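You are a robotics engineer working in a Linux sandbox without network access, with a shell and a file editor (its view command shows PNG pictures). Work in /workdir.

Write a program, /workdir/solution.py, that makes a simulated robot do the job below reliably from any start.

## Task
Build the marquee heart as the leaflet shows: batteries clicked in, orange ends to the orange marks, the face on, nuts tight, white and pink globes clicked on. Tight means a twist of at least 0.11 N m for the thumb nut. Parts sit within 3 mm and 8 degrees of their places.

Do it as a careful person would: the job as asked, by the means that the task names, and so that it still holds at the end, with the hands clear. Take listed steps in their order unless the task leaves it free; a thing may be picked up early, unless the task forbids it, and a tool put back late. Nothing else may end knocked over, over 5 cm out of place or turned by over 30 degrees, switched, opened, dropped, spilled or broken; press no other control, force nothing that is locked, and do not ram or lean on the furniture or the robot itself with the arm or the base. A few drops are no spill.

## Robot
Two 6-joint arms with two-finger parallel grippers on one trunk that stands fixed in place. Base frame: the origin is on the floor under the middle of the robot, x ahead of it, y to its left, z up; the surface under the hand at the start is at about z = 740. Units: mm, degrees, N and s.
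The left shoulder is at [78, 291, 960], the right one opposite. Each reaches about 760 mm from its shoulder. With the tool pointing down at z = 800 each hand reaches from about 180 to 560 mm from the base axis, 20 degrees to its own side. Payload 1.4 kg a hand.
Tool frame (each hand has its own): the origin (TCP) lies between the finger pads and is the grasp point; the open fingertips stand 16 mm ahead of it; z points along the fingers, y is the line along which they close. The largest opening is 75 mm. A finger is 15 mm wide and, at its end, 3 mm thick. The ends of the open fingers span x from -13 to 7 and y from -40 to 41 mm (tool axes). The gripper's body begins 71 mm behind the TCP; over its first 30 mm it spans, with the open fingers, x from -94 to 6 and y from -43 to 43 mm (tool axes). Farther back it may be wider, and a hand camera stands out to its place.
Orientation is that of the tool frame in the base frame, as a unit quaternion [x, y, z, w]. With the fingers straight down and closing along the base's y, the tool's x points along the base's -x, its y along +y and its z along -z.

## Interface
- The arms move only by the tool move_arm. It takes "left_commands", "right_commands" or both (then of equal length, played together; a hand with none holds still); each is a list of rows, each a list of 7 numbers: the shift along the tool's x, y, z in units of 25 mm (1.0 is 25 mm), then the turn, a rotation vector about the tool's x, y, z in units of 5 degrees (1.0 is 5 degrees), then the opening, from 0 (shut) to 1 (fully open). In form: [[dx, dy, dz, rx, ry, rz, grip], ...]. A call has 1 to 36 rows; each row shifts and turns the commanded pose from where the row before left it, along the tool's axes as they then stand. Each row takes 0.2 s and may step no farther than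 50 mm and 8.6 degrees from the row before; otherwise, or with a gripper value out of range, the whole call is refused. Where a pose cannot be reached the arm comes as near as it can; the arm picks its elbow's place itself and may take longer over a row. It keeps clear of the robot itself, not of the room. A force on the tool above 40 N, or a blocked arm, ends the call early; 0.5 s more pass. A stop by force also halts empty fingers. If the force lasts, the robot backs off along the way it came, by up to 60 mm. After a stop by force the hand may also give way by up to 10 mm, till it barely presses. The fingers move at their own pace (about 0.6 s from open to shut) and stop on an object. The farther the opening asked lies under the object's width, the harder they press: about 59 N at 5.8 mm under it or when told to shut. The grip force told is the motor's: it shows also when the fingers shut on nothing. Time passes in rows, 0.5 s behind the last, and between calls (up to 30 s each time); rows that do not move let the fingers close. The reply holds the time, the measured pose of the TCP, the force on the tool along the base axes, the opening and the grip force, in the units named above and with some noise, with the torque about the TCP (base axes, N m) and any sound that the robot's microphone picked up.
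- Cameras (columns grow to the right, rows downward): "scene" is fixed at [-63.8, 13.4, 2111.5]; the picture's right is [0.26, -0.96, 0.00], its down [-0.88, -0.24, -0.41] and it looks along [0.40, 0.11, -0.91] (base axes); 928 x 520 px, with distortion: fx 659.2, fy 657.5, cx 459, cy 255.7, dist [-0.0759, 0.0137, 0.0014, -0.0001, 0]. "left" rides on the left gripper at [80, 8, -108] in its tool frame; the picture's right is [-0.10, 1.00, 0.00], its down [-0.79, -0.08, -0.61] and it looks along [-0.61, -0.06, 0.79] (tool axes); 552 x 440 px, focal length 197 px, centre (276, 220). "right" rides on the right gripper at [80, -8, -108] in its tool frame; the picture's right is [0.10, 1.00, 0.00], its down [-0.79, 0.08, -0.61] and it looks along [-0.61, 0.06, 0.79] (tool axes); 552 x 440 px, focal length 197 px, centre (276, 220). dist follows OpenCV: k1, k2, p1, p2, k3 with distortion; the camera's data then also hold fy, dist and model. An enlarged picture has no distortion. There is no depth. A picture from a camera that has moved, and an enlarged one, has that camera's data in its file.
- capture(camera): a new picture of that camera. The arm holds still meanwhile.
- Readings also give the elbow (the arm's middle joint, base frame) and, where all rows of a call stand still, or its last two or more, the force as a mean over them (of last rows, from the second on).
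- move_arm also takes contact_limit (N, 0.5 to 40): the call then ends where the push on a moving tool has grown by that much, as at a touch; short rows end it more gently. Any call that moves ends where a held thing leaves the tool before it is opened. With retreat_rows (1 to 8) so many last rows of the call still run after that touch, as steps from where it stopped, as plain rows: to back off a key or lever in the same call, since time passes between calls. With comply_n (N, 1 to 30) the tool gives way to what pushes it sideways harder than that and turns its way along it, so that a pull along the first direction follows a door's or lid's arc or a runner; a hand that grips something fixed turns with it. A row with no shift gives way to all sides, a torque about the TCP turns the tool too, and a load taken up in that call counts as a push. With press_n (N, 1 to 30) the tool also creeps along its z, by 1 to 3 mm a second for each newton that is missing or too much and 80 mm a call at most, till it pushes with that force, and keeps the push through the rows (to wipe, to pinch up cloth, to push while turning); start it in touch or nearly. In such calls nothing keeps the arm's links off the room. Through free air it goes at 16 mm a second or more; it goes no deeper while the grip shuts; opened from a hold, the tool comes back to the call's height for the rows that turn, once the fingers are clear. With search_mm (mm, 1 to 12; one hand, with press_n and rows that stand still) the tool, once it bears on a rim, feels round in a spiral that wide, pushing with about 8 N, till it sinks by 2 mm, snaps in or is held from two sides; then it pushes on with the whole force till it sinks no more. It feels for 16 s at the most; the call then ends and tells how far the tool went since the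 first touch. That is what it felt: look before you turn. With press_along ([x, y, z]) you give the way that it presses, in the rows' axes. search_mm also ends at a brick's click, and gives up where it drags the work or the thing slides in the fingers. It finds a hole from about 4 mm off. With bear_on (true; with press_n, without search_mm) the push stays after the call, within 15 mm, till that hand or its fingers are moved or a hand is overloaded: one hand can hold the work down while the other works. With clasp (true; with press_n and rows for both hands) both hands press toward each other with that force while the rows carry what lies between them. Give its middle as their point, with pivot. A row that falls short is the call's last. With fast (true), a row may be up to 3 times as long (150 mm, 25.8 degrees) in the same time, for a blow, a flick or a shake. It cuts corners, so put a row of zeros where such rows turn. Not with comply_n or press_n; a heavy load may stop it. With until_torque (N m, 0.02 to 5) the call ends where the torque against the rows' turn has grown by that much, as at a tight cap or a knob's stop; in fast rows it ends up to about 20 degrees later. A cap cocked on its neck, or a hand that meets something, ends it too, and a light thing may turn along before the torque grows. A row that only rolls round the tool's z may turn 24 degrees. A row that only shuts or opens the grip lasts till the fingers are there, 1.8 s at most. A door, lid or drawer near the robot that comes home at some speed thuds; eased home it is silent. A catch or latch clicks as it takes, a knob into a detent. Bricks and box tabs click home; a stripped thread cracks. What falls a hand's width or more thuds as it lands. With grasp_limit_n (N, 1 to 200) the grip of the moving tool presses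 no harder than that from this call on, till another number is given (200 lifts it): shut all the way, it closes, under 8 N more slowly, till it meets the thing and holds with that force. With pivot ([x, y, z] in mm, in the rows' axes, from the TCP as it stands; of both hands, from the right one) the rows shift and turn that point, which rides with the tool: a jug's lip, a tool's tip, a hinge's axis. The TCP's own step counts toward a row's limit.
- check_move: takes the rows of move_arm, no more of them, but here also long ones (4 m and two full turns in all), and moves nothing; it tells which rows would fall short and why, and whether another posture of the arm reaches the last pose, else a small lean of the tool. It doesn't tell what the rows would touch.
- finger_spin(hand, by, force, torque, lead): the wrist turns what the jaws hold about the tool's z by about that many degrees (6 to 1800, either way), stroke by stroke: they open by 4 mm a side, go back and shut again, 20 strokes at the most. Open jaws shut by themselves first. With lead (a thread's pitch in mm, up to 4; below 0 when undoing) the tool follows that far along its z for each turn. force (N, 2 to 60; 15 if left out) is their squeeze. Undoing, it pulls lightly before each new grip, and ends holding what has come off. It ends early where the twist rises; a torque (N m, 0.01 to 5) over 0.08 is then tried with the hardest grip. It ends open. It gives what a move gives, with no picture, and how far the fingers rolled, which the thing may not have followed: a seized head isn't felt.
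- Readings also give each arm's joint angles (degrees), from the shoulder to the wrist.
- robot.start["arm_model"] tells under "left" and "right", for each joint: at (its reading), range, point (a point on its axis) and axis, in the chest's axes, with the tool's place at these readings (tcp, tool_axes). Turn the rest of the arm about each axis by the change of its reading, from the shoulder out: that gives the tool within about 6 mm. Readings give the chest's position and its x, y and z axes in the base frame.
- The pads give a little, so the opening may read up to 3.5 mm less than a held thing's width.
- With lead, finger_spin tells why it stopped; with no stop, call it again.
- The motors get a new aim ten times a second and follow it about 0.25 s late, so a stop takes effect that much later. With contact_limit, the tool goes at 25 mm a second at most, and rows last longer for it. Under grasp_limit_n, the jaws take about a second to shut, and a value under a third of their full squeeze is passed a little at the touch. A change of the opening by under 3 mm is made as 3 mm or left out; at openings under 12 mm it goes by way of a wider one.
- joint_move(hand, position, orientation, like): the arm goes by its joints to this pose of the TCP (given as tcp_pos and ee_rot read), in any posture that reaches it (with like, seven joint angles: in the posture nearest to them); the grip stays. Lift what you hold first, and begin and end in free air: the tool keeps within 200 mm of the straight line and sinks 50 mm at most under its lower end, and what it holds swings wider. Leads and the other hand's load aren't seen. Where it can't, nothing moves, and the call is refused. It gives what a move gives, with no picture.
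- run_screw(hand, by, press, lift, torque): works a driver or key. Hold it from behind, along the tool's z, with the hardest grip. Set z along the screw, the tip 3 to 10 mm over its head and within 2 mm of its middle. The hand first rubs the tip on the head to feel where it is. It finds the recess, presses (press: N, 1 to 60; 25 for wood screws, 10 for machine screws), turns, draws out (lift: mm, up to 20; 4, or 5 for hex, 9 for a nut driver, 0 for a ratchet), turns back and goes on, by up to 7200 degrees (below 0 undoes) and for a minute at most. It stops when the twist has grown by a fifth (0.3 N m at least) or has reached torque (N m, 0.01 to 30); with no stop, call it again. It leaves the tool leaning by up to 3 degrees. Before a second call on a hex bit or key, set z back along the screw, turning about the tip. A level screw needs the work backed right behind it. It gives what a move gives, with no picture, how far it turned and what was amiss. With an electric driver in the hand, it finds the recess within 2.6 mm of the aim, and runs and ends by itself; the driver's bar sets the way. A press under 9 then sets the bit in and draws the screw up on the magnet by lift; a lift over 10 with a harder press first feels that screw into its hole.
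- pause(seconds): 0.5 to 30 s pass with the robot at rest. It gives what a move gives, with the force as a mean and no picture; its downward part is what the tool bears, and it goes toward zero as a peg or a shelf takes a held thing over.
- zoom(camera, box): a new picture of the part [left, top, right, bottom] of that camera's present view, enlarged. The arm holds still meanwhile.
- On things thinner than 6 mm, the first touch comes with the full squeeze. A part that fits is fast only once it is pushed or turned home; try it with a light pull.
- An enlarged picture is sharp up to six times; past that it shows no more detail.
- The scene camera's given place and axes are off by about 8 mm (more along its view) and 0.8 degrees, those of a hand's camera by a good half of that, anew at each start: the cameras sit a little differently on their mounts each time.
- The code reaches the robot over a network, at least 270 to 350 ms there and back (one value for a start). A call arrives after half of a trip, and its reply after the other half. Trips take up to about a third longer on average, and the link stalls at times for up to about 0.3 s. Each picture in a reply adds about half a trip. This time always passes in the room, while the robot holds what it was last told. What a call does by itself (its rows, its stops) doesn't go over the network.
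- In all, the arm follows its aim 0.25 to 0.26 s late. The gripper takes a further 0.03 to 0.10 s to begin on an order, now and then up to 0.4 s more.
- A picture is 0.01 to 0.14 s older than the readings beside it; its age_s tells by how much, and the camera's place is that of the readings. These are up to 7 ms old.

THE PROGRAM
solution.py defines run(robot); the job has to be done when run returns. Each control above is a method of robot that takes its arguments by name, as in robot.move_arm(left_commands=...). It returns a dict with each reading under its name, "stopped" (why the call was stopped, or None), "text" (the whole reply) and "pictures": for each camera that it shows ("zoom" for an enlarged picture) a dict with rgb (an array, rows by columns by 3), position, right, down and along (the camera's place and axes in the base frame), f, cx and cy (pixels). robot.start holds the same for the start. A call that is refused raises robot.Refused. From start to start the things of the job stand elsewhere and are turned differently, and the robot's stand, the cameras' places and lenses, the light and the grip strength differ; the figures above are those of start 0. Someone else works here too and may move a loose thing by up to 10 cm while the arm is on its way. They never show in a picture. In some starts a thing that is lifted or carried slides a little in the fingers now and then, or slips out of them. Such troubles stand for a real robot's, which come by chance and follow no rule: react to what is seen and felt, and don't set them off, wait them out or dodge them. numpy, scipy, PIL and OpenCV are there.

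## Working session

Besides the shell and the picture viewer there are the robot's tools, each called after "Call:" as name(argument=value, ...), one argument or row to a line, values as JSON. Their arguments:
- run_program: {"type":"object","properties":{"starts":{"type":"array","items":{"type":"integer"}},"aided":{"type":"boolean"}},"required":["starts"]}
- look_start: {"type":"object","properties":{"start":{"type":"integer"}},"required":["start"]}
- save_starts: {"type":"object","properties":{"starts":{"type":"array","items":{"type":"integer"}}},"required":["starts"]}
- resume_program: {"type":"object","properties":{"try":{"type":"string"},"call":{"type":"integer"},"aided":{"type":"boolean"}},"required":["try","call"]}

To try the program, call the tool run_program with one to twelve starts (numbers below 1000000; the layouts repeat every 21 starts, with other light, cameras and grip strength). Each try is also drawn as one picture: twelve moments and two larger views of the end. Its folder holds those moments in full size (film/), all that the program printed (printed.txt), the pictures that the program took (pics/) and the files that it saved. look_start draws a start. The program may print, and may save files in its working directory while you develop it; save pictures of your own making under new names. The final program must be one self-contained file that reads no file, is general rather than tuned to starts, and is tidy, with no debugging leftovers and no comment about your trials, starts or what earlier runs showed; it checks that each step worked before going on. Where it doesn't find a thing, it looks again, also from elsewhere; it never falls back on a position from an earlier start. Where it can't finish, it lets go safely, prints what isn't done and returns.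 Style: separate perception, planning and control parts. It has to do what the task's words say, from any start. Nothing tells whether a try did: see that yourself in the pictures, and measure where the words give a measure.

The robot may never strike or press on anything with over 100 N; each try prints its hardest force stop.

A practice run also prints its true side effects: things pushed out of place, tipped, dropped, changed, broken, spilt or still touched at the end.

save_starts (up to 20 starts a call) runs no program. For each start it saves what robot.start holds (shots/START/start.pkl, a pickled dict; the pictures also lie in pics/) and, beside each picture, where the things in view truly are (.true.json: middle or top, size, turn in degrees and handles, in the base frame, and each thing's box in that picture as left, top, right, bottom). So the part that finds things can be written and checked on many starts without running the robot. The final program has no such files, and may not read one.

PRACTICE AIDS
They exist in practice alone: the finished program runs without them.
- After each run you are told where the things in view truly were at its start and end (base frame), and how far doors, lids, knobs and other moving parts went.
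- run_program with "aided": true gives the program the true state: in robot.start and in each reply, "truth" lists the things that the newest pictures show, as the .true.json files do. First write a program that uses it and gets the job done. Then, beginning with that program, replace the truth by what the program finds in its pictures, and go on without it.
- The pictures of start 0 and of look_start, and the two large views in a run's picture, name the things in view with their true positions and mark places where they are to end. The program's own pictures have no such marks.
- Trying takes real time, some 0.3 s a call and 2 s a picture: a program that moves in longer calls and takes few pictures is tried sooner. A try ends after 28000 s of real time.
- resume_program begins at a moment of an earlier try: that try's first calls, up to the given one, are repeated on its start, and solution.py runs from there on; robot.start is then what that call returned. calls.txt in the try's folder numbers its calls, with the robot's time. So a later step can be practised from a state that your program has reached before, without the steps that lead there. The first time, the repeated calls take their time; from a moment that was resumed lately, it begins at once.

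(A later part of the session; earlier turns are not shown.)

```bash
cd /workdir && cat src/50_job.py
```

```text
# ======================================================================================
# The job
# ======================================================================================

SNUG, TIGHT = 0.09, 0.15  # N m: a nut begins to bear; the twist that the task asks for, with a margin


class Workbench:
    """Both arms at the table: getting about, looking, taking things up and putting them down."""

    def __init__(self, robot):
        self.arms = [Arm(robot, "left"), Arm(robot, "right")]
        self.models = [arm.model for arm in self.arms]
        self.arm = self.arms[1]  # the one at work; the other is kept out of its way
        self.scene = Scene()
        self.held = self.hold = None  # the thing in the hand and its pose in the tool frame
        self.taken_from = None  # how to put it back
        self.box_lost = False

    def relief(self, without=None):
        things = [thing for thing in self.scene.things if thing not in (without, self.held)]
        return Relief(self.scene.ground, [solid for thing in things for solid in thing.bulk])

    def has_room(self, tool, gap):
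        cost = strain(self.arm.model, tool[None]) + crowding(self.relief(), tool[None], np.array([round(gap)]))
        return np.isfinite(cost[0])

    def go(self, pose, gap=None):
        points = hand_points(round(max(self.arm.opening, gap or 0)))
        if self.held:
            points = np.concatenate([points, *(solid[::3] for solid in Thing(self.held.kind, self.hold).bulk)])
        if gap:
            self.arm.grip = gap / FULL_OPENING
        self.arm.follow(route(self.arm.model, self.relief(), points, self.arm.pose, pose, 28 if self.held else 40))

    def slide(self, pose, step=10, touching=False):
        self.arm.follow(line(self.arm.pose, pose, step), touching)

    def park(self):
        self.go(self.arm.model.forward(self.arm.model.home))

    def use(self, arm):
        if arm is not self.arm:
            self.park()
            self.arm = arm

    def survey(self):
        """Pictures of the whole table."""
        views = []
        for arm, rows in zip(self.arms, ((420, 190), (-60, -320))):
            self.use(arm)
            for y, xs in zip(rows, ((290, 460, 650), (650, 460, 290))):
                for x in xs:
                    target = np.array([x, y, TABLE])
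                    self.go(survey_pose(arm.model, self.relief(), target), FULL_OPENING)
                    views += [arm.look(target[None], 276), arm.look()]
        return views[::2] + views[1::2]

    def calibrate(self):
        """Calibrates both arms on the box and the face. Returns the pictures of the box."""
        scene = self.scene
        sightings = {scene.box: [], scene.face: []}
        for arm, thing, count in ((1, scene.box, 8), (0, scene.box, 8), (0, scene.face, 3)):
            self.use(self.arms[arm])
            for pose in calibration_poses(self.arm.model, self.relief(), thing.centre, count):
                self.go(pose)
                view = self.arm.look(thing.centre + at_height(135 * circle(12), 20))
                sighting = find_heart(view, thing.kind, thing.centre, 120)
                if sighting.share > 0.55:
                    sightings[thing].append(sighting)
        for least in (0, 0.5, 0.55):
            if any(sum(s.view.model is model for s in sightings.get(scene.box, [])) < 5 for model in self.models):
                raise Failed("the box doesn't show well enough")
            for thing, pose in zip(list(sightings), calibrate(self.models, list(sightings.values()))):
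                thing.pose, views = pose, [sighting.view for sighting in sightings.pop(thing)]
                for view in views:
                    view.place()
                    sighting = fit([view], SHAPES[thing.kind], pose, spread_of(3, 3, 1, 1))
                    if sighting.share > least:
                        sightings.setdefault(thing, []).append(sighting)
        return [sighting.view for sighting in sightings[scene.box]]

    def get_ready(self):
        """Takes stock of the table. Returns the way in which each battery is to point."""
        self.scene = scene = Scene()
        for model in self.models:
            model.errors = np.zeros(len(model.SPREAD))
        views = self.survey()
        box, face = (locate_heart(views, kind) for kind in ("box", "face"))
        if box is None or face is None:
            raise Failed("the box and the face aren't both to be found")
        scene.box, scene.face = Thing("box", flat_on_table(box)), Thing("face", flat_on_table(face))
        scene.map_table(views)
        close_views = self.calibrate()
        for view in views:
            view.place()
        scene.map_table(views)
        for kind in PARTS:
            scene.take_stock(views, kind)
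        return [marked_end(close_views, scene.box.pose, holder) for holder in HOLDERS]

    def look_from(self, point, distance, away_from=(), part=None):
        """Brings the camera to view a point, though not along any of the given directions.

        It looks from above, or, for a part that lies there, from a side on which nothing hides it.
        """
        model = self.arm.model
        poses, sights = viewpoints(model, self.relief(), point, 150, (distance, 1.3 * distance, 1.7 * distance), 12)
        if not len(poses):
            raise Failed("the place can't be looked at")
        eyes, slant = pos(poses @ model.mount), 38 * DEG if part else 0
        costs = (2 * (angle_between(sights, -Z) - slant) ** 2 + length(eyes - point) / distance
                 + 0.2 * length(model.solve(poses) - self.arm.q))
        if part:
            costs += 3 * self.relief(part).hides(point, eyes)
        for direction in away_from:
            costs += 4 * np.maximum(30 * DEG - angle_between(sights, direction), 0)
        self.go(poses[np.argmin(costs)], None if self.held else FULL_OPENING)

    def search(self, kind, near=None, tries=0):
        """Looks for the parts of a kind that are missing: round a point from three sides, then everywhere."""
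        scene, views = self.scene, []
        for centre in (None,) if near is None else (near, near, near, None):
            if centre is None:
                views = self.survey()
            else:
                self.look_from(near, 260, [near - view.eye for view in views])
                views += [self.arm.look(near + at_height(130 * circle(8), 0))]
            if scene.take_stock(views, kind, centre, tries):
                break

    def lose(self, thing, near):
        self.scene.parts.remove(thing)
        self.search(thing.kind, near, thing.tries)

    def refresh(self, thing):
        """Looks at a part from where the hand is. Returns whether it is still about there."""
        return self.scene.recheck(self.arm.look(thing.centre + at_height(45 * circle(4), 0), 120), thing)

    def peek(self, thing, gap):
        """If a part is hidden from here, looks from elsewhere and comes back. Returns whether it showed."""
        here = self.arm.pose
        if not self.relief(thing).hides(thing.centre, pos(here @ self.arm.model.mount)):
            return False
        self.look_from(thing.centre, 190, [thing.centre - view.eye for view in thing.views], thing)
        showed = self.refresh(thing)
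        self.go(here, gap)
        return showed

    def measure(self, kind, pose, tilt=0.3):
        """The box, the face or the two together, as seen from where the hand is."""
        view = self.arm.look(carry(pose, at_height(OUTLINE, 30)))
        others = self.scene.solids_near(pos(pose), 150, but=[self.scene.box, self.scene.face, self.held])
        if self.held:
            view.hide(Thing(self.held.kind, view.tool @ self.hold).bulk)
        seen = fit([view], SHAPES[kind], pose, spread_of(5, 1.5, tilt, 3), others, (9, 6, 4, 2, 1))
        if kind == "heart" and seen.share > 0.5:
            seen.pose = fit([view], SHAPES["post tops"], seen.pose, spread_of(1, 0.2, 0.1, 0.4), others, (2, 1)).pose
        return seen

    def find_again(self, kind, near):
        """The pose of the box, the face or the two together: seen from above a point, or found anywhere."""
        self.look_from(near, 300)
        pose = locate_heart([self.arm.look()], kind)
        if pose is None:
            arm, pose = self.arm, locate_heart(self.survey(), kind)
            self.use(arm)
        if pose is None:
            raise Failed(f"the {kind} isn't to be found")
        return flat_on_table(pose) if pose[2, 3] < TABLE + 5 and pose[2, 2] > np.cos(2.5 * DEG) else pose

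    def measure_box(self):
        """The pose of the box as this hand sees it."""
        seen = self.measure(self.scene.box_looks, self.scene.box.pose)
        self.box_lost = seen.share < 0.45
        if self.box_lost:
            raise Failed("the box isn't where it was")
        self.scene.move_box(seen.pose)
        return seen.pose

    def measure_hold(self, slack=0.7):
        """Looks how the held thing sits in the fingers."""
        view = self.arm.look(np.concatenate(Thing(self.held.kind, self.arm.pose @ self.hold).solids), 130)
        seen = fit_held(view, self.held.kind, self.hold, slack)
        self.hold = inverse(view.tool) @ seen.pose
        return seen

    def plan(self, thing, goal):
        """The next transfer on a thing's way to its goal (with none: into the open), if a hand can get at it."""
        grip, relief = GRIPS[thing.kind], self.relief(thing)
        spots = free_spots(self.scene, relief)
        if goal is None:
            return plan_rescue(self.models, relief, thing, spots)
        sources = [Station(self.models, grip, pose) for pose in starting_poses(thing)]
        rests = [Station(self.models, grip, *rest) for rest in resting_poses(thing.kind, spots)]
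        goal = Station(self.models, grip, goal, grip.last_costs, max(round(grip.width + 6), 14), 2)
        goal.check(relief)
        if np.isinf(goal.costs).all():
            raise Failed("no hand can get at its seat")
        any_way_up = thing.kind in ("battery", "face")
        transfer = plan_transfer(relief, sources, rests, goal, lambda pose: any_way_up or pose[2, 2] > 0.95)
        return transfer if transfer or thing.kind == "face" else plan_rescue(self.models, relief, thing, spots)

    def hover(self, thing, goal):
        """Brings a hand over a thing. Returns the transfer and the tool pose for taking it, if it is there."""
        transfer = self.plan(thing, goal)
        self.use(self.arms[transfer.arm if transfer else int(thing.centre[1] < 0)])
        if thing.kind == "face":
            thing.pose = self.find_again("face", thing.centre)
        elif not thing.views:
            sights = [thing.axis - Z, -thing.axis - Z]
            if transfer:
                sights.append(thing.centre - pos(shifted(transfer.pick, 45 * Z) @ self.arm.model.mount))
            self.look_from(thing.centre, 190, sights, thing)
            if not self.refresh(thing):
                return None
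        for _ in range(4):
            transfer, expected = self.plan(thing, goal), thing.pose
            if not transfer:
                thing.views = {}
                raise Failed("no hand can get at it")
            self.use(self.arms[transfer.arm])
            self.go(shifted(transfer.pick, 45 * way_out(transfer.pick)), transfer.gap)
            if thing.kind == "face":
                seen = self.measure("face", thing.pose, 5)
                thing.pose = seen.pose if seen.share > 0.6 else self.find_again("face", thing.centre)
            elif not (self.refresh(thing) or self.peek(thing, transfer.gap)):
                return None
            if length(thing.centre - pos(expected)) < 6 and angle_between(thing.axis, axis_of(expected)) < 9 * DEG:
                if thing.kind == "face":
                    return transfer, thing.pose @ inverse(expected) @ transfer.pick
                return transfer, shifted(transfer.pick, thing.centre - pos(expected))
        raise Failed("it isn't clear how it lies")

    def take(self, thing, transfer, tool):
        """From above the thing: down to this tool pose, grip, and up again."""
        grip = GRIPS[thing.kind]
        self.slide(shifted(tool, 25 * way_out(tool)))
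        self.slide(tool, 7)
        if self.arm.settle(tool, 10 * Z) > 6.5:
            thing.views = {}
            self.slide(shifted(tool, 45 * way_out(tool)), 8)
            raise Failed("the fingers don't get round it")
        self.hold = inverse(self.arm.pose) @ thing.pose
        self.held, thing.views, self.taken_from = thing, {}, (tool, thing.pose, transfer.gap)
        self.arm.set_fingers(0, grasp_limit_n=grip.force)
        if self.holding():
            self.slide(shifted(tool, 40 * Z), 8)
        if not self.holding():
            raise Failed("it isn't in the fingers")
        self.measure_hold(1.7)

    def holding(self):
        span = np.ptp(np.concatenate(Thing(self.held.kind, self.hold).solids)[:, 1])
        width = min(GRIPS[self.held.kind].width, span)
        return max(width - 3.5, width / 2) < self.arm.opening < span + 2

    def let_go(self, gap):
        """Opens the fingers and draws the hand back."""
        self.arm.set_fingers(gap)
        self.held = None
        self.slide(shifted(self.arm.pose, 45 * way_out(self.arm.pose)), 8)

    def put_down(self, planned, pose, gap):
        """Sets the held thing down, turned as nearly to this pose as the room for the hand allows."""
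        thing = self.held
        self.go(shifted(planned, 25 * Z))
        self.measure_hold()
        floor = TABLE + on_map(self.relief().heights, pos(pose))
        for share in (1, 0.7, 0.4, 0):
            tool = aligned(planned, self.hold, pose, ORIGIN, share)
            corners = np.concatenate(Thing(thing.kind, tool @ self.hold).solids)
            tool = shifted(tool, (floor - corners[:, 2].min()) * Z)
            if self.has_room(tool, gap):
                break
        self.slide(shifted(tool, 5 * Z), 7)
        self.slide(shifted(tool, -3 * Z), 2.5, touching=True)
        thing.pose = tool @ self.hold
        self.let_go(gap)
        if thing.kind != "face":
            self.refresh(thing)

    def fetch(self, kind, seat):
        """Takes up a part in a hold that suits its seat. Returns the tool pose that puts it there."""
        scene, thing = self.scene, None
        for _ in range(10):
            thing = thing or self.choose(kind, pos(scene.box.pose @ seat))
            found = self.hover(thing, scene.box.pose @ seat)
            if not found:
                self.lose(thing, thing.centre)
                thing = None
                continue
            transfer, tool = found
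            self.take(thing, transfer, tool)
            if transfer.last:
                return transfer.place
            self.put_down(transfer.place, transfer.target, transfer.gap)
        raise Failed("it can't be brought into a hold that suits its seat")

    def bring_near(self):
        """Brings in the parts that lie at the very end of the arms' reach, before the heart is in the way."""
        for thing in list(self.scene.parts):
            if thing.tries < 2 and min(length((thing.centre - pos(model.base))[:2]) for model in self.models) > 675:
                thing.tries += 1
                found = self.hover(thing, None)
                if found:
                    transfer, tool = found
                    self.take(thing, transfer, tool)
                    self.put_down(transfer.place, transfer.target, transfer.gap)

    def choose(self, kind, seat):
        """A loose part of a kind: one that blocks the seat, else one little tried, on the heart, well seen, near."""
        scene = self.scene
        if kind in PARTS and all(part.tries > 1 for part in scene.loose(kind)):
            self.search(kind)
        if not scene.loose(kind):
            raise Failed("there is none to be found")
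        thing = min(scene.loose(kind), key=lambda part: (
            length(part.centre - seat) > 25,
            part.tries - 2.5 * (part.centre[2] > TABLE + DECK) + (part.quality < 0.65),
            length(part.centre - scene.box.centre)))
        thing.tries += 1
        return thing

    def recover(self):
        """After a failure: frees the hand, and finds again what has fallen or moved."""
        thing = self.held
        if thing:
            self.arm.set_fingers(0)
            if self.holding():
                self.slide(shifted(self.arm.pose, 25 * Z), 7)
                self.put_down(*self.taken_from)
            else:
                thing.pose = flat_on_table(self.arm.pose @ self.hold)
                self.let_go(max(self.arm.opening + 8, GRIPS[thing.kind].gaps.min()))
                if thing.kind != "face":
                    self.lose(thing, thing.centre + 14 * Z)
        if self.box_lost:
            self.scene.move_box(self.find_again(self.scene.box_looks, self.scene.box.centre))
            self.box_lost = False


@dataclass
class Step:
    name: str
    kind: str
    seat: np.ndarray  # the part's pose in the frame of the box
    part: Thing = None  # once it is on that seat
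    done: bool = False


def leaflet_steps():
    steps = [Step(f"battery {i + 1}", "battery", frame(position=at_height(holder, HOLDER_FLOOR + CELL_RADIUS)))
             for i, holder in enumerate(HOLDERS)]
    steps.append(Step("the face", "face", frame(position=BOX_HEIGHT * Z)))
    for kind, places, foot in (("nut", STUDS, HUB_END), ("white globe", POSTS[::2], NECK_END),
                               ("pink globe", POSTS[1::2], NECK_END)):
        steps += [Step(f"{kind} {i + 1}", kind, frame(position=at_height(place, DECK + foot)))
                  for i, place in enumerate(places)]
    return steps


class Job(Workbench):
    """The steps of the leaflet, each checked before the next."""

    ATTEMPTS = 6

    def __init__(self, robot):
        super().__init__(robot)
        self.steps = leaflet_steps()

    def persist(self, name, action, *arguments):
        """Tries an action till it works, and returns what it gives."""
        for _ in range(self.ATTEMPTS):
            try:
                self.recover()
                return action(*arguments)
            except Failed as failure:
                print(f"{name}: {failure}")
        raise Failed(f"{name} didn't work in {self.ATTEMPTS} attempts")

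    def prepare(self):
        for arm in self.arms:
            self.persist("tucking the arms in", arm.tuck_in)
        for step, direction in zip(self.steps, self.persist("taking stock", self.get_ready)):
            step.seat = frame_along(direction, pos(step.seat))
        with suppress(Failed):
            self.persist("bringing far parts near", self.bring_near)

    def do(self, step):
        action = {"face": self.put_face_on, "nut": self.screw_nut_on}.get(step.kind, self.click_in)
        self.persist(step.name, action, step)
        step.done = True

    def offer(self, planned, seat, point, above, entered, aside):
        """Lowers the held part from a height above its seat till it is less than entered over it and aside from it.

        point is the point of the part that has to meet the seat. Returns the tool pose for the seated part.
        """
        self.go(shifted(planned, (above + 12) * Z))
        allowance = np.zeros(3)  # for the way in which the arm keeps missing
        for attempt in range(8):
            self.measure_hold()
            tool = aligned(planned, self.hold, self.measure_box() @ seat, point)
            correction = angle_between(axis_of(tool), axis_of(planned))
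            if correction > 10 * DEG and not self.has_room(tool, self.arm.opening + 7):
                raise Failed("it has slid too far in the fingers")
            for _ in range(5):
                self.arm.follow([shifted(tool, allowance + (above + height) * Z) for height in (9, 9, 6, 3, 1, 0)])
                miss = at_height(self.offset_from(tool, point), 0)
                if length(miss) < 1.3:
                    break
                allowance -= 0.5 * miss
            self.slide(shifted(tool, allowance - 2 * Z), 2, touching=True)
            self.arm.push(shifted(tool, self.offset_from(tool, point)[2] * Z), pos(self.hold), downward(1.5, 3))
            offset = self.offset_from(tool, point)
            if offset[2] < entered and length(offset[:2]) < aside + 2 * attempt:
                return tool
            allowance -= 0.4 * at_height(offset, 0).clip(-3, 3)
            self.slide(shifted(tool, (above + 12) * Z), 7)
        raise Failed("it doesn't find its seat")

    def offset_from(self, tool, point):
        return carry(self.arm.pose @ self.hold, point) - carry(tool @ self.hold, point)

    def leave(self, step):
        """Lets go of the held part on its seat."""
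        step.part, self.held.seat = self.held, step.seat
        self.scene.move_box(self.scene.box.pose)
        self.let_go(max(GRIPS[step.kind].width + 7, 15))

    def take_back(self, step, why):
        """Counts a part that isn't on its seat as a loose one again."""
        step.part.seat, step.part = None, None
        raise Failed(why)

    def inspect(self, step):
        """How far a part is from its seat, as a twist in the axes of the box."""
        box = self.measure_box()
        expected = box @ step.seat
        view = self.arm.look(np.concatenate(Thing(step.kind, expected).solids), 130)
        others = self.scene.solids_near(pos(expected), 70, but=[step.part])
        shape, spread = SHAPES[step.kind], spread_of(1.5, 2, 4, 4)
        seen = max((fit([view], shape, shifted(expected, height * Z), spread, others, reaches)
                    for height, reaches in ((0, (5, 3, 2, 1)), (0, (2, 1)), (2.5, (2, 1)), (5, (2, 1)))),
                   key=lambda sighting: sighting.merit)
        if seen.share < 0.4 and not has_colour(view, step.part):
            self.take_back(step, "it isn't on its seat")
        return (twist_between(expected, seen.pose).reshape(2, 3) @ rot(box)).ravel()

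    def press(self, tool):
        """Presses the held part down, harder and harder, till it clicks. Returns whether it did."""
        arm, point = self.arm, pos(self.hold)
        for force in (10, 17, 23, 28, 32, 36):
            arm.push(tool, point, downward(force - 3, force), 2)
            if "snap" in arm.heard or length(arm.force) > 31:
                break
        arm.push(tool, point, downward(8, 3, 0), 2)
        return "snap" in arm.heard

    def click_in(self, step):
        if not step.part:
            planned = self.fetch(step.kind, step.seat)
            approach = (ORIGIN, 14, 9, 4) if step.kind == "battery" else (-NECK_END * Z, 13, 5, 6)
            self.arm.heard = ""
            if not any(self.press(self.offer(planned, step.seat, *approach)) for _ in range(2)):
                raise Failed("it doesn't click in")
            self.leave(step)
        self.inspect(step)

    def lay_face_on(self, step):
        planned = self.fetch("face", step.seat)
        aside = 60 * unit(at_height(self.scene.box.centre - pos(planned), 0)) + 45 * Z
        for _ in range(5):
            self.go(shifted(self.scene.box.pose @ step.seat @ inverse(self.hold), aside))
            self.measure_hold()
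            goal = self.measure_box() @ step.seat
            self.slide(shifted(goal @ inverse(self.hold), 22 * Z))
            self.measure_hold()
            tool = goal @ inverse(self.hold)
            self.slide(shifted(tool, -2 * Z), 2, touching=True)
            self.measure_hold()
            if carry(inverse(goal) @ self.arm.pose @ self.hold, at_height(POSTS, 0))[:, 2].max() < 4:
                break
            self.slide(shifted(tool, 30 * Z), 7)
        else:
            raise Failed("it doesn't go over the posts")
        self.leave(step)

    def put_face_on(self, step):
        if not step.part:
            self.lay_face_on(step)
        self.look_from(step.part.centre, 230)
        miss = self.inspect(step)
        if length(miss[:3]) > 3 or length(miss[3:]) > 2 * DEG:
            self.take_back(step, "it doesn't lie flat on the box")

    def screw_nut_on(self, step):
        if not step.part:
            planned = self.fetch("nut", step.seat)
            tool = self.offer(planned, step.seat, -HUB_END * Z, 12, 9, 3.1)
            rubbing = np.r_[at_height(3 * circle(12), -2), [ORIGIN, 3 * Z]]  # so that the stud is sure to enter
            self.arm.follow(shifted(tool, rubbing), touching=True)
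            self.leave(step)
        miss = self.inspect(step)
        if length(miss[:2]) > 3.5 or length(miss[3:5]) > 12 * DEG:
            self.take_back(step, "it isn't on its stud")
        self.tighten(step, np.clip(miss[2], 0, THREAD_LENGTH))
        if self.inspect(step)[2] > 1.5:
            raise Failed("it is tight before it is down")

    def tighten(self, step, height):
        """Turns a nut down from a height over its seat, stroke by stroke, till it has twice been felt tight."""
        number, planned = plan_stroke(self.models, self.relief(step.part), step.part.pose)
        self.use(self.arms[number])
        arm, centre = self.arm, step.part.centre
        point = carry(inverse(planned[0]), centre)
        self.go(shifted(planned[0], 22 * Z), STROKE_GAP)
        friction, twist, times_tight = self.twist(shifted(planned[:5], 22 * Z), point, 0), 0, 0
        arm.follow(shifted(planned[4::-1], 22 * Z))
        arm.settle(shifted(planned[0], 18 * Z), point)
        try:
            while times_tight < 2:
                if height < -6:
                    raise Failed("it doesn't get tight")
                stroke = shifted(planned, pos(self.measure_box() @ step.seat) + max(height, 0) * Z - centre)
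                if twist > SNUG or height < -4:
                    stroke, squeeze, press = stroke[:4], 45, 12
                else:
                    squeeze, press = (14, 5) if height > 1 else (28, 8)
                self.slide(stroke[0], 4, touching=True)
                arm.set_fingers(0, grasp_limit_n=squeeze)
                if abs(arm.opening - 2 * NUT_RADIUS) > 3.5:
                    raise Failed("it isn't between the fingers")
                for piece in np.array_split(range(len(stroke)), 1 if height > 1 else len(stroke) // 7 + 1):
                    twist, last = self.twist(stroke[piece], point, press) - friction, piece[-1]
                    if twist > SNUG:
                        break
                times_tight += twist > TIGHT
                height -= THREAD_PITCH * max(last - 2, 1) * STROKE_STEP / 360
                arm.push(stroke[last], point, downward(2, 0))
                arm.set_fingers(STROKE_GAP)
                arm.follow(stroke[last::-1])
        finally:
            self.let_go(STROKE_GAP)

    def twist(self, poses, point, press):
        """Turns the hand while it presses down. Returns the torque against a clockwise turn."""
        self.arm.push(poses, point, downward(*[press] * len(poses)))
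        return self.arm.torque[2]

    def look_over(self):
        """A last look at the heart: a globe that is gone from its seat is to be done again."""
        self.look_from(self.scene.box.centre + DECK * Z, 260)
        self.measure_box()
        view = self.arm.look(carry(self.scene.box.pose, at_height(OUTLINE, DECK + NECK_END)))
        for step in self.steps:
            if "globe" in step.kind and view.shows(step.part.centre) and not has_colour(view, step.part):
                step.part.seat, step.part, step.done = None, None, False

    def build(self):
        self.prepare()
        for _ in range(3):
            undone = [step for step in self.steps if not step.done]
            for step in undone:
                self.do(step)
            if undone:
                self.persist("the last look", self.look_over)

    def finish(self):
        """Puts back what is in the hand and takes the hand away."""
        self.persist("clearing the hands", self.park)


def run(robot):
    job = Job(robot)
    for stage in (job.build, job.finish):
        try:
            stage()
        except Failed as failure:
            print(f"Giving up: {failure}")
    undone = [step.name for step in job.steps if not step.done]
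    print("Not done: " + ", ".join(undone) if undone else "The heart is built.")
```

```bash
cd /workdir && cat src/30_planning.py src/40_control.py
```

```text
# ======================================================================================
# Planning
# ======================================================================================

STROKE_STEP, STROKE_GAP = 8, 34  # when a nut is turned: degrees from pose to pose, the opening on the way back


class Failed(Exception):
    """A step can't be done the way it was tried."""


@cache
def hand_points(opening):
    """Points all over the hand, closest together at the fingertips."""
    camera = carry(frame(about(Y, -37.6 * DEG), (80, 0, -108)), block((-12, 12), (-22, 22), (2, -24)))
    solids = hand_solids(opening) + [camera, block((-98, -70), (-47, 47), (-58, -119)),
                                     block((-84, -4), (-40, 40), (-150, -200))]
    points = []
    for solid in solids:
        spacing = 2.5 if solid[:, 2].max() > 0 else 7 if solid[:, 2].max() > -20 else 16
        shares = np.linspace(0, 1, 16)[:, None, None, None]
        cloud = (solid + shares * (solid[:, None] - solid)).reshape(-1, 3)
        points += [solid, cloud[np.unique(np.round(cloud / spacing), axis=0, return_index=True)[1]]]
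    return np.concatenate(points)


class Relief:
    """The height of all that stands on the table, for keeping the hand clear of it."""

    MARGINS = (1, 2, 3, 5, 8, 12, 18)

    def __init__(self, ground, solids):
        heights = np.zeros(GRID_SHAPE, np.uint8)
        for solid in sorted(solids, key=lambda corners: corners[:, 2].max()):
            cells = np.round(8 * (solid[:, :2] - GRID_ORIGIN)[:, ::-1]).astype(np.int32)
            cv2.fillConvexPoly(heights, cv2.convexHull(cells), round(solid[:, 2].max() - TABLE), shift=3)
        self.heights = heights = np.maximum(heights, ground)
        self.layers = []
        for step in np.diff((0,) + self.MARGINS):
            disc = cv2.getStructuringElement(cv2.MORPH_ELLIPSE, (2 * step + 1,) * 2)
            heights = cv2.add(cv2.dilate(heights, disc), int(step))
            self.layers.append(heights.ravel())

    def clearance(self, poses, points):
        """For each pose, the widest of the margins that its points keep (0 if none)."""
        result = []
        for some in np.array_split(poses, len(poses) // 200 + 1):
            placed = carry(some, points)
            cells = np.round(placed[..., :2] - GRID_ORIGIN).astype(int)
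            cells = np.ravel_multi_index((cells[..., 0], cells[..., 1]), GRID_SHAPE, mode="clip")
            above = np.minimum(placed[..., 2] - TABLE, WALL - 1)
            result.append(sum((above >= layer[cells]).all(-1) for layer in self.layers))
        return np.take((0,) + self.MARGINS, np.concatenate(result))

    def headroom(self, poses, points):
        """For each pose, how high its points are over whatever is under or just beside them."""
        placed = carry(poses, points)
        return (placed[..., 2] - TABLE - on_map(self.layers[4], placed)).min(-1) + self.MARGINS[4]

    def hides(self, point, eyes):
        """For each eye, whether something stands in or close beside its line of sight to a point."""
        rays = point + unit(eyes - point)[..., None, :] * np.arange(14, 120, 3)[:, None]
        return (rays[..., 2] - TABLE < on_map(self.layers[4], rays)).any(-1)


def tool_turns(tilts, directions=12, headings=24):
    """Orientations of the tool: all headings, leant over by these degrees in all directions."""
    leans = np.concatenate([at_height(circle(directions if tilt else 1), 0) * tilt * DEG for tilt in tilts])
    spins = about(Z, np.arange(headings) * 2 * np.pi / headings) @ TOOL_DOWN
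    return (turn(leans)[:, None] @ spins).reshape(-1, 3, 3)


def anchored(rotations, point, place):
    """The poses with these rotations that bring a point of the tool to this place."""
    return frame(rotations, place - rotations @ np.asarray(point, float))


def line(start, goal, step):
    """Poses from start to goal (without start), a step of so many mm apart."""
    twist = twist_between(start, goal)
    count = int(max(length(twist[:3]), 300 * length(twist[3:])) / step) + 1
    return nudged(start, np.arange(1, count + 1)[:, None] / count * twist)


def progress(path):
    """How far along a path each of its poses is, in mm or their like in turning."""
    twists = twist_between(path[:-1], path[1:])
    return np.r_[0, np.cumsum(np.maximum(length(twists[:, :3]), 300 * length(twists[:, 3:])))]


def paced(path, limits):
    """Picks one pose for each row of a move from a dense path, within limits (mm a row) and slowly at its ends."""
    gone = progress(path)
    steps = (limits + 0.3 * np.abs(gone[:, None] - gone)).min(1)
    steps = np.minimum(steps, 7 + 0.9 * np.minimum(gone, gone[-1] - gone))
    rows = np.cumsum(np.diff(gone, prepend=0) / steps)
    marks = np.linspace(0, rows[-1], int(rows[-1]) + 2)[1:-1]
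    return path[np.r_[np.searchsorted(rows, marks), -1]]


def direct_route(model, relief, points, start, goal):
    """A dense path of the tool, if there is one: up as far as needed, across in an arch, and down."""
    ends = model.solve(np.array([start, goal]))
    shares = np.linspace(0, 1, 3 + int(np.abs(ends[1] - ends[0]).sum() / (1.5 * DEG)))[:, None]
    swung = model.forward(ends[0] + shares * (ends[1] - ends[0]))
    straight = frame(rot(swung), pos(start) + shares * (pos(goal) - pos(start)))
    bowed = shifted(straight, 90 * np.sin(np.pi * shares) * X)
    least_leeway = min(model.leeway(start) - 1, model.leeway(goal) - 1, 0)
    demands = ((12, 20, slice(None)), (3, 20, slice(None)), (1, 140, slice(6, -4)))  # margin, height, where
    for (margin, lowest, where), across in product(demands, (straight, swung, bowed)):
        gone = progress(across)
        for height in range(lowest, 270, 8):
            raised = frame(rot(across), np.maximum(pos(across), (-np.inf, -np.inf, TABLE + height)))
            if (relief.clearance(raised, points)[where] >= margin).all():
                for rise in (45, 30, 15, 0):
                    arch = shifted(raised, np.minimum(gone, gone[-1] - gone).clip(max=rise)[:, None] * Z)
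                    path = np.concatenate([[start], line(start, arch[0], 3), arch, line(arch[-1], goal, 3)])
                    if model.leeway(path).min() >= least_leeway:
                        return path
    return None


def route(model, relief, points, start, goal, fastest):
    """Poses from start to goal, one a row. The hand sags as it hurries, so it goes slowly where it flies low."""
    home = model.forward(model.home)
    for stops in ((start, goal), (start, home, goal)):
        legs = [direct_route(model, relief, points, *ends) for ends in zip(stops, stops[1:])]
        if all(leg is not None for leg in legs):
            return np.concatenate([paced(leg, (0.6 * relief.headroom(leg, points)).clip(9, fastest)) for leg in legs])
    raise Failed("there is no free way")


@dataclass
class Grip:
    """How a kind of thing is taken."""
    width: float  # of the thing between the fingers
    force: float
    holds: np.ndarray  # its poses in the tool frame
    costs: np.ndarray  # of each hold
    gaps: np.ndarray  # for each hold, how far the fingers open to get round the thing
    spins: int = 72  # how many turns about its own axis are tried
    cant: float = 3 * DEG  # how far the line between the fingers may be off the level
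    last_costs: np.ndarray = 0.0  # of each hold for seating the thing


def leaning(degrees):
    """Turns of a thing in the tool frame: upright under an upright tool, then leant about the tool's y."""
    return about(Y, np.asarray(degrees) * DEG) @ TOOL_DOWN


def make_grips():
    lean, skew = np.array(list(product(np.arange(-142.5, 143, 7.5), range(-75, 76, 15))) + [(0, -90), (0, 90)]).T
    endways = np.sign(skew) * (abs(skew) > 50)
    globe = Grip(2 * BALL, 25, frame(leaning(lean) @ about(X, skew * DEG), (-1, 0, 8.5) - np.outer(endways, 4 * Y)),
                 np.interp(abs(skew), (0, 15, 30, 45, 90), (0, 0.1, 0.5, 2, 1)), np.where(abs(skew) > 20, 46, 35),
                 last_costs=3 * np.maximum(axis_of(frame(leaning(lean)))[:, 0] + 0.15, 0))

    def by_fingertips(lean, depth):
        """Holds in which the fingers' lowest corner is at a depth under the thing's origin."""
        angle = np.minimum(np.abs(lean), 45) * DEG
        rise = 5 * np.cos(angle) + 5.5 * np.sin(angle) - depth
        return frame(leaning(lean), (0, 0, 11)) @ frame(position=-np.outer(rise, Z))

    lean, toward_hub = np.array(list(product(np.arange(-180, 180, 7.5), (0, 4.5)))).T
    holds = frame(leaning(lean), (0, 0, 10.5)) @ frame(position=toward_hub[:, None] * Z)
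    nut = Grip(2 * NUT_RADIUS, 25, holds, toward_hub / 2, np.full(len(holds), 31), last_costs=toward_hub)

    lean = np.arange(-30, 31, 7.5)
    between_clips = by_fingertips(lean, 4) @ frame(position=np.outer(1.6 - 0.15 * lean, X))
    holds = np.concatenate([between_clips @ frame(about(Y, way * np.pi / 2)) for way in (-1, 1)])
    battery = Grip(2 * CELL_RADIUS, 45, holds, np.zeros(len(holds)), np.full(len(holds), 23), cant=21 * DEG)

    points, normals = along_polygon(inset(OUTLINE, FACE_WALL / 2), 14)
    arms = points - (0, 14)
    twisting = np.abs(arms[:, 0] * normals[:, 1] - arms[:, 1] * normals[:, 0])
    costs = twisting / 40 + (points[:, 1] > -10) + length(arms) / 100
    usable = (twisting < 42) & (np.abs(points[:, 0]) > 22)
    walls = frame(about(Z, np.arctan2(-normals[:, 0], normals[:, 1])), at_height(points, FACE_HEIGHT))[usable]
    pinches = by_fingertips(np.arange(-30, 31, 10), 11)
    holds = np.concatenate([pinch @ frame(about(Z, half)) @ inverse(walls) for pinch in pinches for half in (0, np.pi)])
    face = Grip(FACE_WALL, 200, holds, np.resize(costs[usable], len(holds)), np.full(len(holds), 15), 1, 25 * DEG)
    return {"white globe": globe, "pink globe": globe, "nut": nut, "battery": battery, "face": face}


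GRIPS = make_grips()


def way_out(tools):
    """The direction nearest to upward in which the open fingers slide off a thing."""
    across = tools[..., :3, 1]
    return unit(Z - across * across[..., 2:])


def ways_to_hold(grip, pose):
    """The tool poses that hold a thing at this pose from above, and the number of the hold of each."""
    spun = pose @ frame(about(Z, np.arange(grip.spins) * 2 * np.pi / grip.spins))
    up = spun[:, 2, :3] @ np.swapaxes(rot(grip.holds), 1, 2)
    hold, spin = np.nonzero((np.abs(up[..., 1]) < np.sin(grip.cant)) & (up[..., 2] < -0.5) & (up[..., 0] < 0.75))
    return spun[spin] @ inverse(grip.holds[hold]), hold


def strain(model, tools, care=1):
    """A cost for tool poses that grows with their tilt and, by the care needed, toward the limits of the arm."""
    leeway = np.minimum(model.leeway(tools), model.leeway(shifted(tools, 50 * Z)) + 1)
    return np.where(leeway > 1.5, 4 * care / np.maximum(leeway, 1), np.inf) + 1.5 * (1 + tools[:, 2, 2])


def crowding(relief, tools, gaps):
    """A cost for tool poses that grows as the hand, opened by these gaps, comes near to anything."""
    costs = np.zeros(len(tools))
    for gap in set(gaps):
        points, these = hand_points(gap), gaps == gap
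        tips = relief.clearance(tools[these], points[points[:, 2] > -12])
        rest = relief.clearance(tools[these], points[points[:, 2] <= -12])
        costs[these] = np.where((tips > 0) & (rest > 2), 1.5 / tips.clip(1) ** 2 + 3 / rest.clip(1), np.inf)
    return costs


class Station:
    """A pose of a thing with, for each arm and hold, the best tool pose for having it there."""

    def __init__(self, models, grip, pose, surcharge=0.0, gap=FULL_OPENING, care=1):
        self.grip, self.pose, self.checked = grip, pose, False
        self.gaps = np.minimum(grip.gaps, gap)
        self.tools, self.holds = ways_to_hold(grip, pose)
        self.prices = np.array([strain(model, self.tools, care) for model in models])
        self.prices += (surcharge + np.zeros((len(models), len(grip.holds))))[:, self.holds]
        self.tabulate()

    def tabulate(self):
        self.costs = np.full((len(self.prices), len(self.grip.holds)), np.inf)
        for costs, prices in zip(self.costs, self.prices):
            np.minimum.at(costs, self.holds, prices)

    def check(self, relief):
        """Adds what the things around it cost."""
        live = np.isfinite(self.prices).any(0)
        self.prices[:, live] += crowding(relief, self.tools[live], self.gaps[self.holds[live]])
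        self.checked = True
        self.tabulate()

    def tool(self, arm, hold):
        return self.tools[np.argmin(np.where(self.holds == hold, self.prices[arm], np.inf))]


@dataclass
class Transfer:
    """One arm takes a thing up and puts it down."""
    arm: int
    pick: np.ndarray  # tool poses
    place: np.ndarray
    gap: float
    target: np.ndarray  # the thing's pose at the end
    last: bool  # whether that is the goal


def plan_transfer(relief, sources, rests, goal, last_legs):
    """The first transfer of the cheapest chain from a source, by way of any rests, to the goal, if there is one.

    last_legs tells from which poses a thing may be taken straight to the goal.
    """
    stations = sources + rests + [goal]
    direct = np.array([0 if last_legs(station.pose) else np.inf for station in stations])
    while True:
        costs = np.array([(station.costs + (1 + goal.grip.costs) / 2).ravel() for station in stations], np.float32)
        legs = np.array([(row + costs).min(1) for row in costs])
        legs[:, :len(sources)] = np.inf
        legs[:, -1] += direct
        remaining = np.r_[np.full(len(stations) - 1, np.inf), 0]
        for _ in range(5):
            remaining[:-1] = (legs + remaining)[:-1].min(1)
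        chain = [np.argmin(remaining[:len(sources)])]
        if np.isinf(remaining[chain[0]]):
            return None
        while stations[chain[-1]] is not goal:
            chain.append(np.argmin(legs[chain[-1]] + remaining))
        unchecked = [stations[i] for i in chain if not stations[i].checked]
        if not unchecked:
            arm, hold = np.unravel_index(np.argmin(costs[chain[0]] + costs[chain[1]]), goal.costs.shape)
            source, target = stations[chain[0]], stations[chain[1]]
            return Transfer(arm, source.tool(arm, hold), target.tool(arm, hold), source.gaps[hold], target.pose,
                            target is goal)
        for station in unchecked:
            station.check(relief)


def plan_rescue(models, relief, thing, spots):
    """A transfer, in any hold that will do, that brings a part from where it is hard to get at into the open."""
    grip, turns = GRIPS[thing.kind], tool_turns(range(0, 58, 2), 60, 45)
    endways = np.abs(turns[:, :, 1] @ thing.axis)
    steady = {"battery": endways < 0.2, "nut": (endways < 0.2) | (endways > 0.97)}.get(thing.kind, True)
    turns = turns[(np.abs(turns[:, 2, 1]) < 0.4) & steady]
    tools = np.concatenate([anchored(turns, point, thing.centre) for point in product((-3, 1), [0], (8.5, 11.5, 14))])
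    shallow = carry(inverse(tools), thing.centre)[:, 2] > 12
    costs = np.array([strain(model, tools) for model in models]) + 3 * np.abs(tools[:, 2, 1]) + 3 * shallow
    live = np.flatnonzero(np.isfinite(costs).any(0))
    live = np.random.default_rng(0).permutation(live)[:5000]
    tools, costs = tools[live], costs[:, live]
    gaps = np.where(np.abs(tools[:, :3, 1] @ thing.axis) > 0.4, grip.gaps.max(), grip.gaps.min())
    costs += crowding(relief, tools, gaps)
    if np.isfinite(costs).any():
        arm, best = np.unravel_index(np.argmin(costs), costs.shape)
        height = thing.centre[2] - np.concatenate(thing.solids)[:, 2].min()
        targets = np.concatenate([frame(about(Z, np.arange(0, 360, 20) * DEG) @ rot(thing.pose), spot + height * Z)
                                  for spot, _ in spots])
        places = targets @ inverse(thing.pose) @ tools[best]
        costs = (strain(models[arm], places) + crowding(relief, places, np.full(len(places), gaps[best]))
                 + np.repeat([60 / room for _, room in spots], 18))
        if np.isfinite(costs).any():
            return Transfer(arm, tools[best], places[np.argmin(costs)], gaps[best], targets[np.argmin(costs)], False)
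    return None


def free_spots(scene, relief, count=7):
    """Points on the table and the boards with room round them, each with the radius of that room."""
    uneven = (relief.heights != scene.level) | (cv2.morphologyEx(scene.level, cv2.MORPH_GRADIENT, np.ones((3, 3))) > 0)
    room = distance_from(uneven)[::4, ::4]
    x, y = np.moveaxis(GRID[::4, ::4], -1, 0)
    usable = (room > 17) & (x > scene.front + 55) & (x < 600) & (np.abs(y) < 480)
    merit = np.minimum(room, 60) + 0.3 * np.minimum(x - scene.front, 120) - 0.15 * np.abs(x - 400) - 0.1 * np.abs(y)
    found = []
    for lane in np.linspace(-390, 390, count):
        here = usable & (np.abs(y - lane) < 65)
        for _ in range(2 if abs(lane) < 150 else 1):
            if here.any():
                best = np.unravel_index(np.argmax(np.where(here, merit, -np.inf)), here.shape)
                found.append((np.array([x[best], y[best], TABLE + scene.level[::4, ::4][best]]), room[best]))
                here &= np.hypot(x - x[best], y - y[best]) > 70
    return found


def resting_poses(kind, spots):
    """The poses in which a thing can be put down on its way, each with a cost."""
    poses = []
    for spot, room in spots:
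        cost = 4 / room
        if kind == "nut":
            poses.append((frame(position=spot + HUB_END * Z), cost))
        if "globe" in kind:
            poses.append((frame(position=spot + NECK_END * Z), cost))
        if kind != "face" and room > 38:
            height = GRIPS[kind].width / 2
            poses += [(frame_along(axis, spot + height * Z), cost + 0.3) for axis in at_height(circle(12), 0)]
    return poses


def starting_poses(thing):
    """The poses by which a thing may be taken. A nut falls the last of the way when it is turned over."""
    if thing.kind != "nut" or thing.axis[2] > 0.7:
        return [thing.pose]
    ways = circle(8) if thing.axis[2] < -0.9 else [unit(thing.axis[:2])]
    tilt = angle_between(thing.axis, Z) - 20 * DEG
    return [thing.pose] + [frame_along(at_height(way * np.sin(tilt), np.cos(tilt)), thing.centre) for way in ways]


def aligned(tool, hold, goal, point, share=1.0):
    """The tool pose nearest to this one that gives a held thing the goal's axis (or a share of the turn
    to it) and brings a point of the thing to where the goal has it."""
    correction = turn(share * turn_vector(swing(rot(tool) @ axis_of(hold), axis_of(goal))))
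    return anchored(correction @ rot(tool), carry(hold, point), carry(goal, point))


def plan_stroke(models, relief, pose):
    """The arm and the clockwise run of tool poses that serve best to turn an upright nut at this pose."""
    grip, strokes = GRIPS["nut"], []
    spun = pose @ frame(about(Z, np.arange(0, -360, -STROKE_STEP) * DEG))
    for hold in grip.holds[(grip.holds[:, 2, 2] < -0.65) & (grip.costs == 0)]:
        tools = spun @ inverse(hold)
        near = crowding(relief, tools, np.full(len(tools), STROKE_GAP))
        for arm, model in enumerate(models):
            costs = strain(model, tools, 2) + near + 3 * (1 + hold[2, 2])
            for count in range(4, 21):
                runs = (np.arange(len(tools))[:, None] + np.arange(count)) % len(tools)
                run = runs[np.argmin(costs[runs].mean(1))]
                strokes.append((costs[run].mean() + 12 / count, arm, tools[run]))
    cost, arm, tools = min(strokes, key=lambda stroke: stroke[0])
    if np.isinf(cost):
        raise Failed("no hand can turn it")
    return arm, tools


def viewpoints(model, relief, target, pixel_row, distances, margin=18):
    """Tool poses that have the target in the middle of a row of the picture, and their lines of sight."""
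    sight = rot(model.mount) @ unit([0, pixel_row - 220, 197])
    turns = tool_turns((0, 10, 20, 30, 40, 50))
    poses = np.concatenate([anchored(turns, pos(model.mount) + far * sight, target) for far in distances])
    poses = poses[model.leeway(poses) > 5]
    poses = poses[relief.clearance(poses, hand_points(FULL_OPENING)) >= margin]
    return poses, rot(poses) @ sight


def survey_pose(model, relief, target):
    poses, sights = viewpoints(model, relief, target, 120, (330, 390))
    return poses[np.argmin(sights[:, 2] - 0.3 * poses[:, 1, 1] + poses[:, 2, 3] / 2000)]


def calibration_poses(model, relief, target, count):
    """A round of viewpoints that differ as much as they can in all the joints."""
    poses, sights = viewpoints(model, relief, target + 18 * Z, 160, (230, 290, 370))
    poses = poses[(sights[:, 2] < -np.cos(48 * DEG)) & (poses[:, 2, 3] > TABLE + 95)]
    q = model.solve(poses) * (2, 2, 2, 1.5, 1.5, 0.7)
    chosen = [np.argmin(length(q - q.mean(0)))]
    while len(chosen) < count:
        chosen.append(np.argmax(length(q[:, None] - q[chosen]).min(1) - length(pos(poses) - target) / 300))
    for i in range(1, count):
        chosen[i:] = sorted(chosen[i:], key=lambda k: length(q[k] - q[chosen[i - 1]]))
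    return poses[chosen]


def zoom_box(model, lens, tool, points, least=184):
    """The part of the hand camera's picture that holds these points."""
    seen = carry(inverse(tool @ model.mount), points)
    pixels = seen[:, :2] / np.maximum(seen[:, 2:], 1) * lens["f"] + (lens["cx"], lens["cy"])
    low, high = np.clip([pixels.min(0), pixels.max(0)], 0, PICTURE)
    size = PICTURE * np.clip(((high - low) / PICTURE).max(), least / PICTURE[0], 1)
    corner = np.clip((low + high - size) / 2, 0, PICTURE - size)
    return [round(v) for v in np.r_[corner, corner + size]]
# ======================================================================================
# Control
# ======================================================================================


class Stopped(Failed):
    """The robot ended a move early."""


def downward(*forces):
    return np.outer(forces, [0, 0, -1, 0, 0, 0])


class Arm:
    """Moves one arm to true poses, allowing for the errors of its readings and for its friction.

    It pushes by commanding each joint beyond its place, as far as that joint's softness calls for.
    """

    def __init__(self, robot, hand):
        self.robot, self.hand = robot, hand
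        self.model = ArmModel(hand, robot.start)
        picture = robot.start["pictures"][hand]
        self.lens, self.tint = {key: picture[key] for key in ("f", "cx", "cy")}, grey_of(picture["rgb"])
        self.friction = np.array([0.22, 0.7, 0.5, 0.3, 0.33, 0.28]) * DEG
        self.slack = np.zeros(6)
        self.q = self.aim = self.model.read_joints(robot.start)  # read and commanded joint angles
        self.doubt = np.ones(6)  # how far the next reading may revise the commanded angles
        self.grip, self.heard = 1.0, ""
        self.note(robot.start)

    @property
    def pose(self):
        return self.model.true_pose(self.q, self.slack)

    def moved_to(self, q):
        self.slack = np.clip(self.slack + (q - self.q) / self.model.BACKLASH, -1, 1)
        self.q = q

    def note(self, reply):
        self.moved_to(self.model.read_joints(reply))
        self.opening = reply[self.hand + "_grip_width"]
        self.force = np.array(reply[self.hand + "_ft_force"])
        self.torque = np.array(reply[self.hand + "_wrist_torque"])

    def send(self, rows, **options):
        for first in range(0, len(rows), 36):
            commands = [[*map(float, row), self.grip] for row in rows[first:first + 36]]
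            try:
                reply = self.robot.move_arm(**{self.hand + "_commands": commands}, **options)
            except self.robot.Refused as refusal:
                raise Failed(f"a move was refused: {refusal}")
            self.heard += str(reply.get("heard", ""))
            if any("out of reach" in reading for reading in reply):
                self.doubt = np.ones(6)
            if reply["stopped"]:
                break
        return reply

    def rows_through(self, aims):
        poses = self.model.chain(np.array([self.aim, *aims]), self.model.nominal_base)[2]
        poses = np.concatenate([poses[:1]] + [line(a, b, 44.5) for a, b in zip(poses, poses[1:])])
        steps = inverse(poses[:-1]) @ poses[1:]
        return np.c_[pos(steps) / 25, turn_vector(rot(steps)) / (5 * DEG)]

    def joints_for(self, poses):
        """The readings at which the tool truly has these poses."""
        q = self.model.solve(np.asarray(poses))
        return q - self.model.deviation(q - self.model.errors[:6], 0)

    def command(self, aims, hold, **options):
        reply = self.send(np.r_[self.rows_through(aims), np.zeros((hold, 6))], **options)
        if reply["stopped"]:
            self.note(reply)
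            self.aim, self.doubt = self.q, np.ones(6)
            raise Stopped(reply["stopped"])
        self.aim = [self.aim, *aims][-1]
        self.doubt = self.doubt + np.clip(0.5 - self.doubt, 0, 0.003 * len(aims))
        return reply

    def follow(self, poses, touching=False):
        """Runs through these poses, one a row."""
        q, slack, aims, track = self.q, self.slack, [], []
        for goal in self.joints_for(poses):
            miss = goal + self.model.BACKLASH * slack - q
            way = np.sign(miss) * (np.abs(miss) > 0.03 * DEG)
            slack = np.where(way, way, slack)
            q = np.where(way, goal + self.model.BACKLASH * slack, q)
            aims.append(q + way * self.friction)
            track.append(q)
        reply = self.command(aims, 1)
        if not touching:
            lag = self.model.read_joints(reply) - q
            self.learn(np.array(track) + np.linspace(0, lag, len(track) + 1)[1:], way)
        self.note(reply)

    def tuck_in(self):
        """Swings the arm home from a place high over the table."""
        self.follow(paced(self.model.forward(np.linspace(self.model.solve(self.pose), self.model.home, 80)), 40))

    def settle(self, pose, point):
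        """Corrects the tool's pose till a point that rides with it is close enough, or the hand bears on something.

        Returns how far off that point remains.
        """
        for tolerance in (1.3, 1.7, 2, 2, 2, 2.5, 2.5, 3, 3, 3.5, np.inf):
            miss = length(carry(self.pose, point) - carry(pose, point))
            if miss < tolerance or self.force[2] > 7:
                return miss
            self.follow([pose])

    def push(self, poses, point, wrenches, hold=1):
        """Puts forces (N) and torques (N m) on a point that rides with the tool, one a row."""
        q = self.joints_for(poses)
        self.note(self.command(q + self.model.overreach(q, carry(poses, point), wrenches), hold))

    def set_fingers(self, gap, **options):
        self.grip = gap / FULL_OPENING
        self.note(self.command([], 2, **options))

    def learn(self, track, way):
        """Joints that slid up to the end of a move show their friction and where the command stands."""
        slid = np.zeros(6)
        for q in track:
            slid = 0.7 * slid + q - self.q
            self.moved_to(q)
        sliding = slid * way > 0.3 * DEG
        lag = self.aim - self.q
        surplus = lag - np.where(sliding, way * self.friction, lag.clip(-self.friction, self.friction))
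        self.friction += 0.06 * sliding * (self.doubt < 0.4) * np.clip(way * surplus, -0.3 * DEG, 0.3 * DEG)
        self.aim = self.aim - self.doubt * surplus
        self.doubt = np.where(sliding, np.maximum(self.doubt / (1 + self.doubt), 0.06), self.doubt)

    def look(self, points=None, least=184):
        """A picture, enlarged to show these points if any are given."""
        if points is None:
            picture = self.robot.capture(camera=self.hand)["pictures"][self.hand]
        else:
            box = zoom_box(self.model, self.lens, self.pose, points, least)
            picture = self.robot.zoom(camera=self.hand, box=box)["pictures"]["zoom"]
        tool = camera_pose(picture) @ inverse(self.model.nominal_mount)
        self.q = self.model.solve(self.model.base @ inverse(self.model.nominal_base) @ tool)
        return View(picture, self.tint, self.model, self.q, self.slack, self.opening)
```

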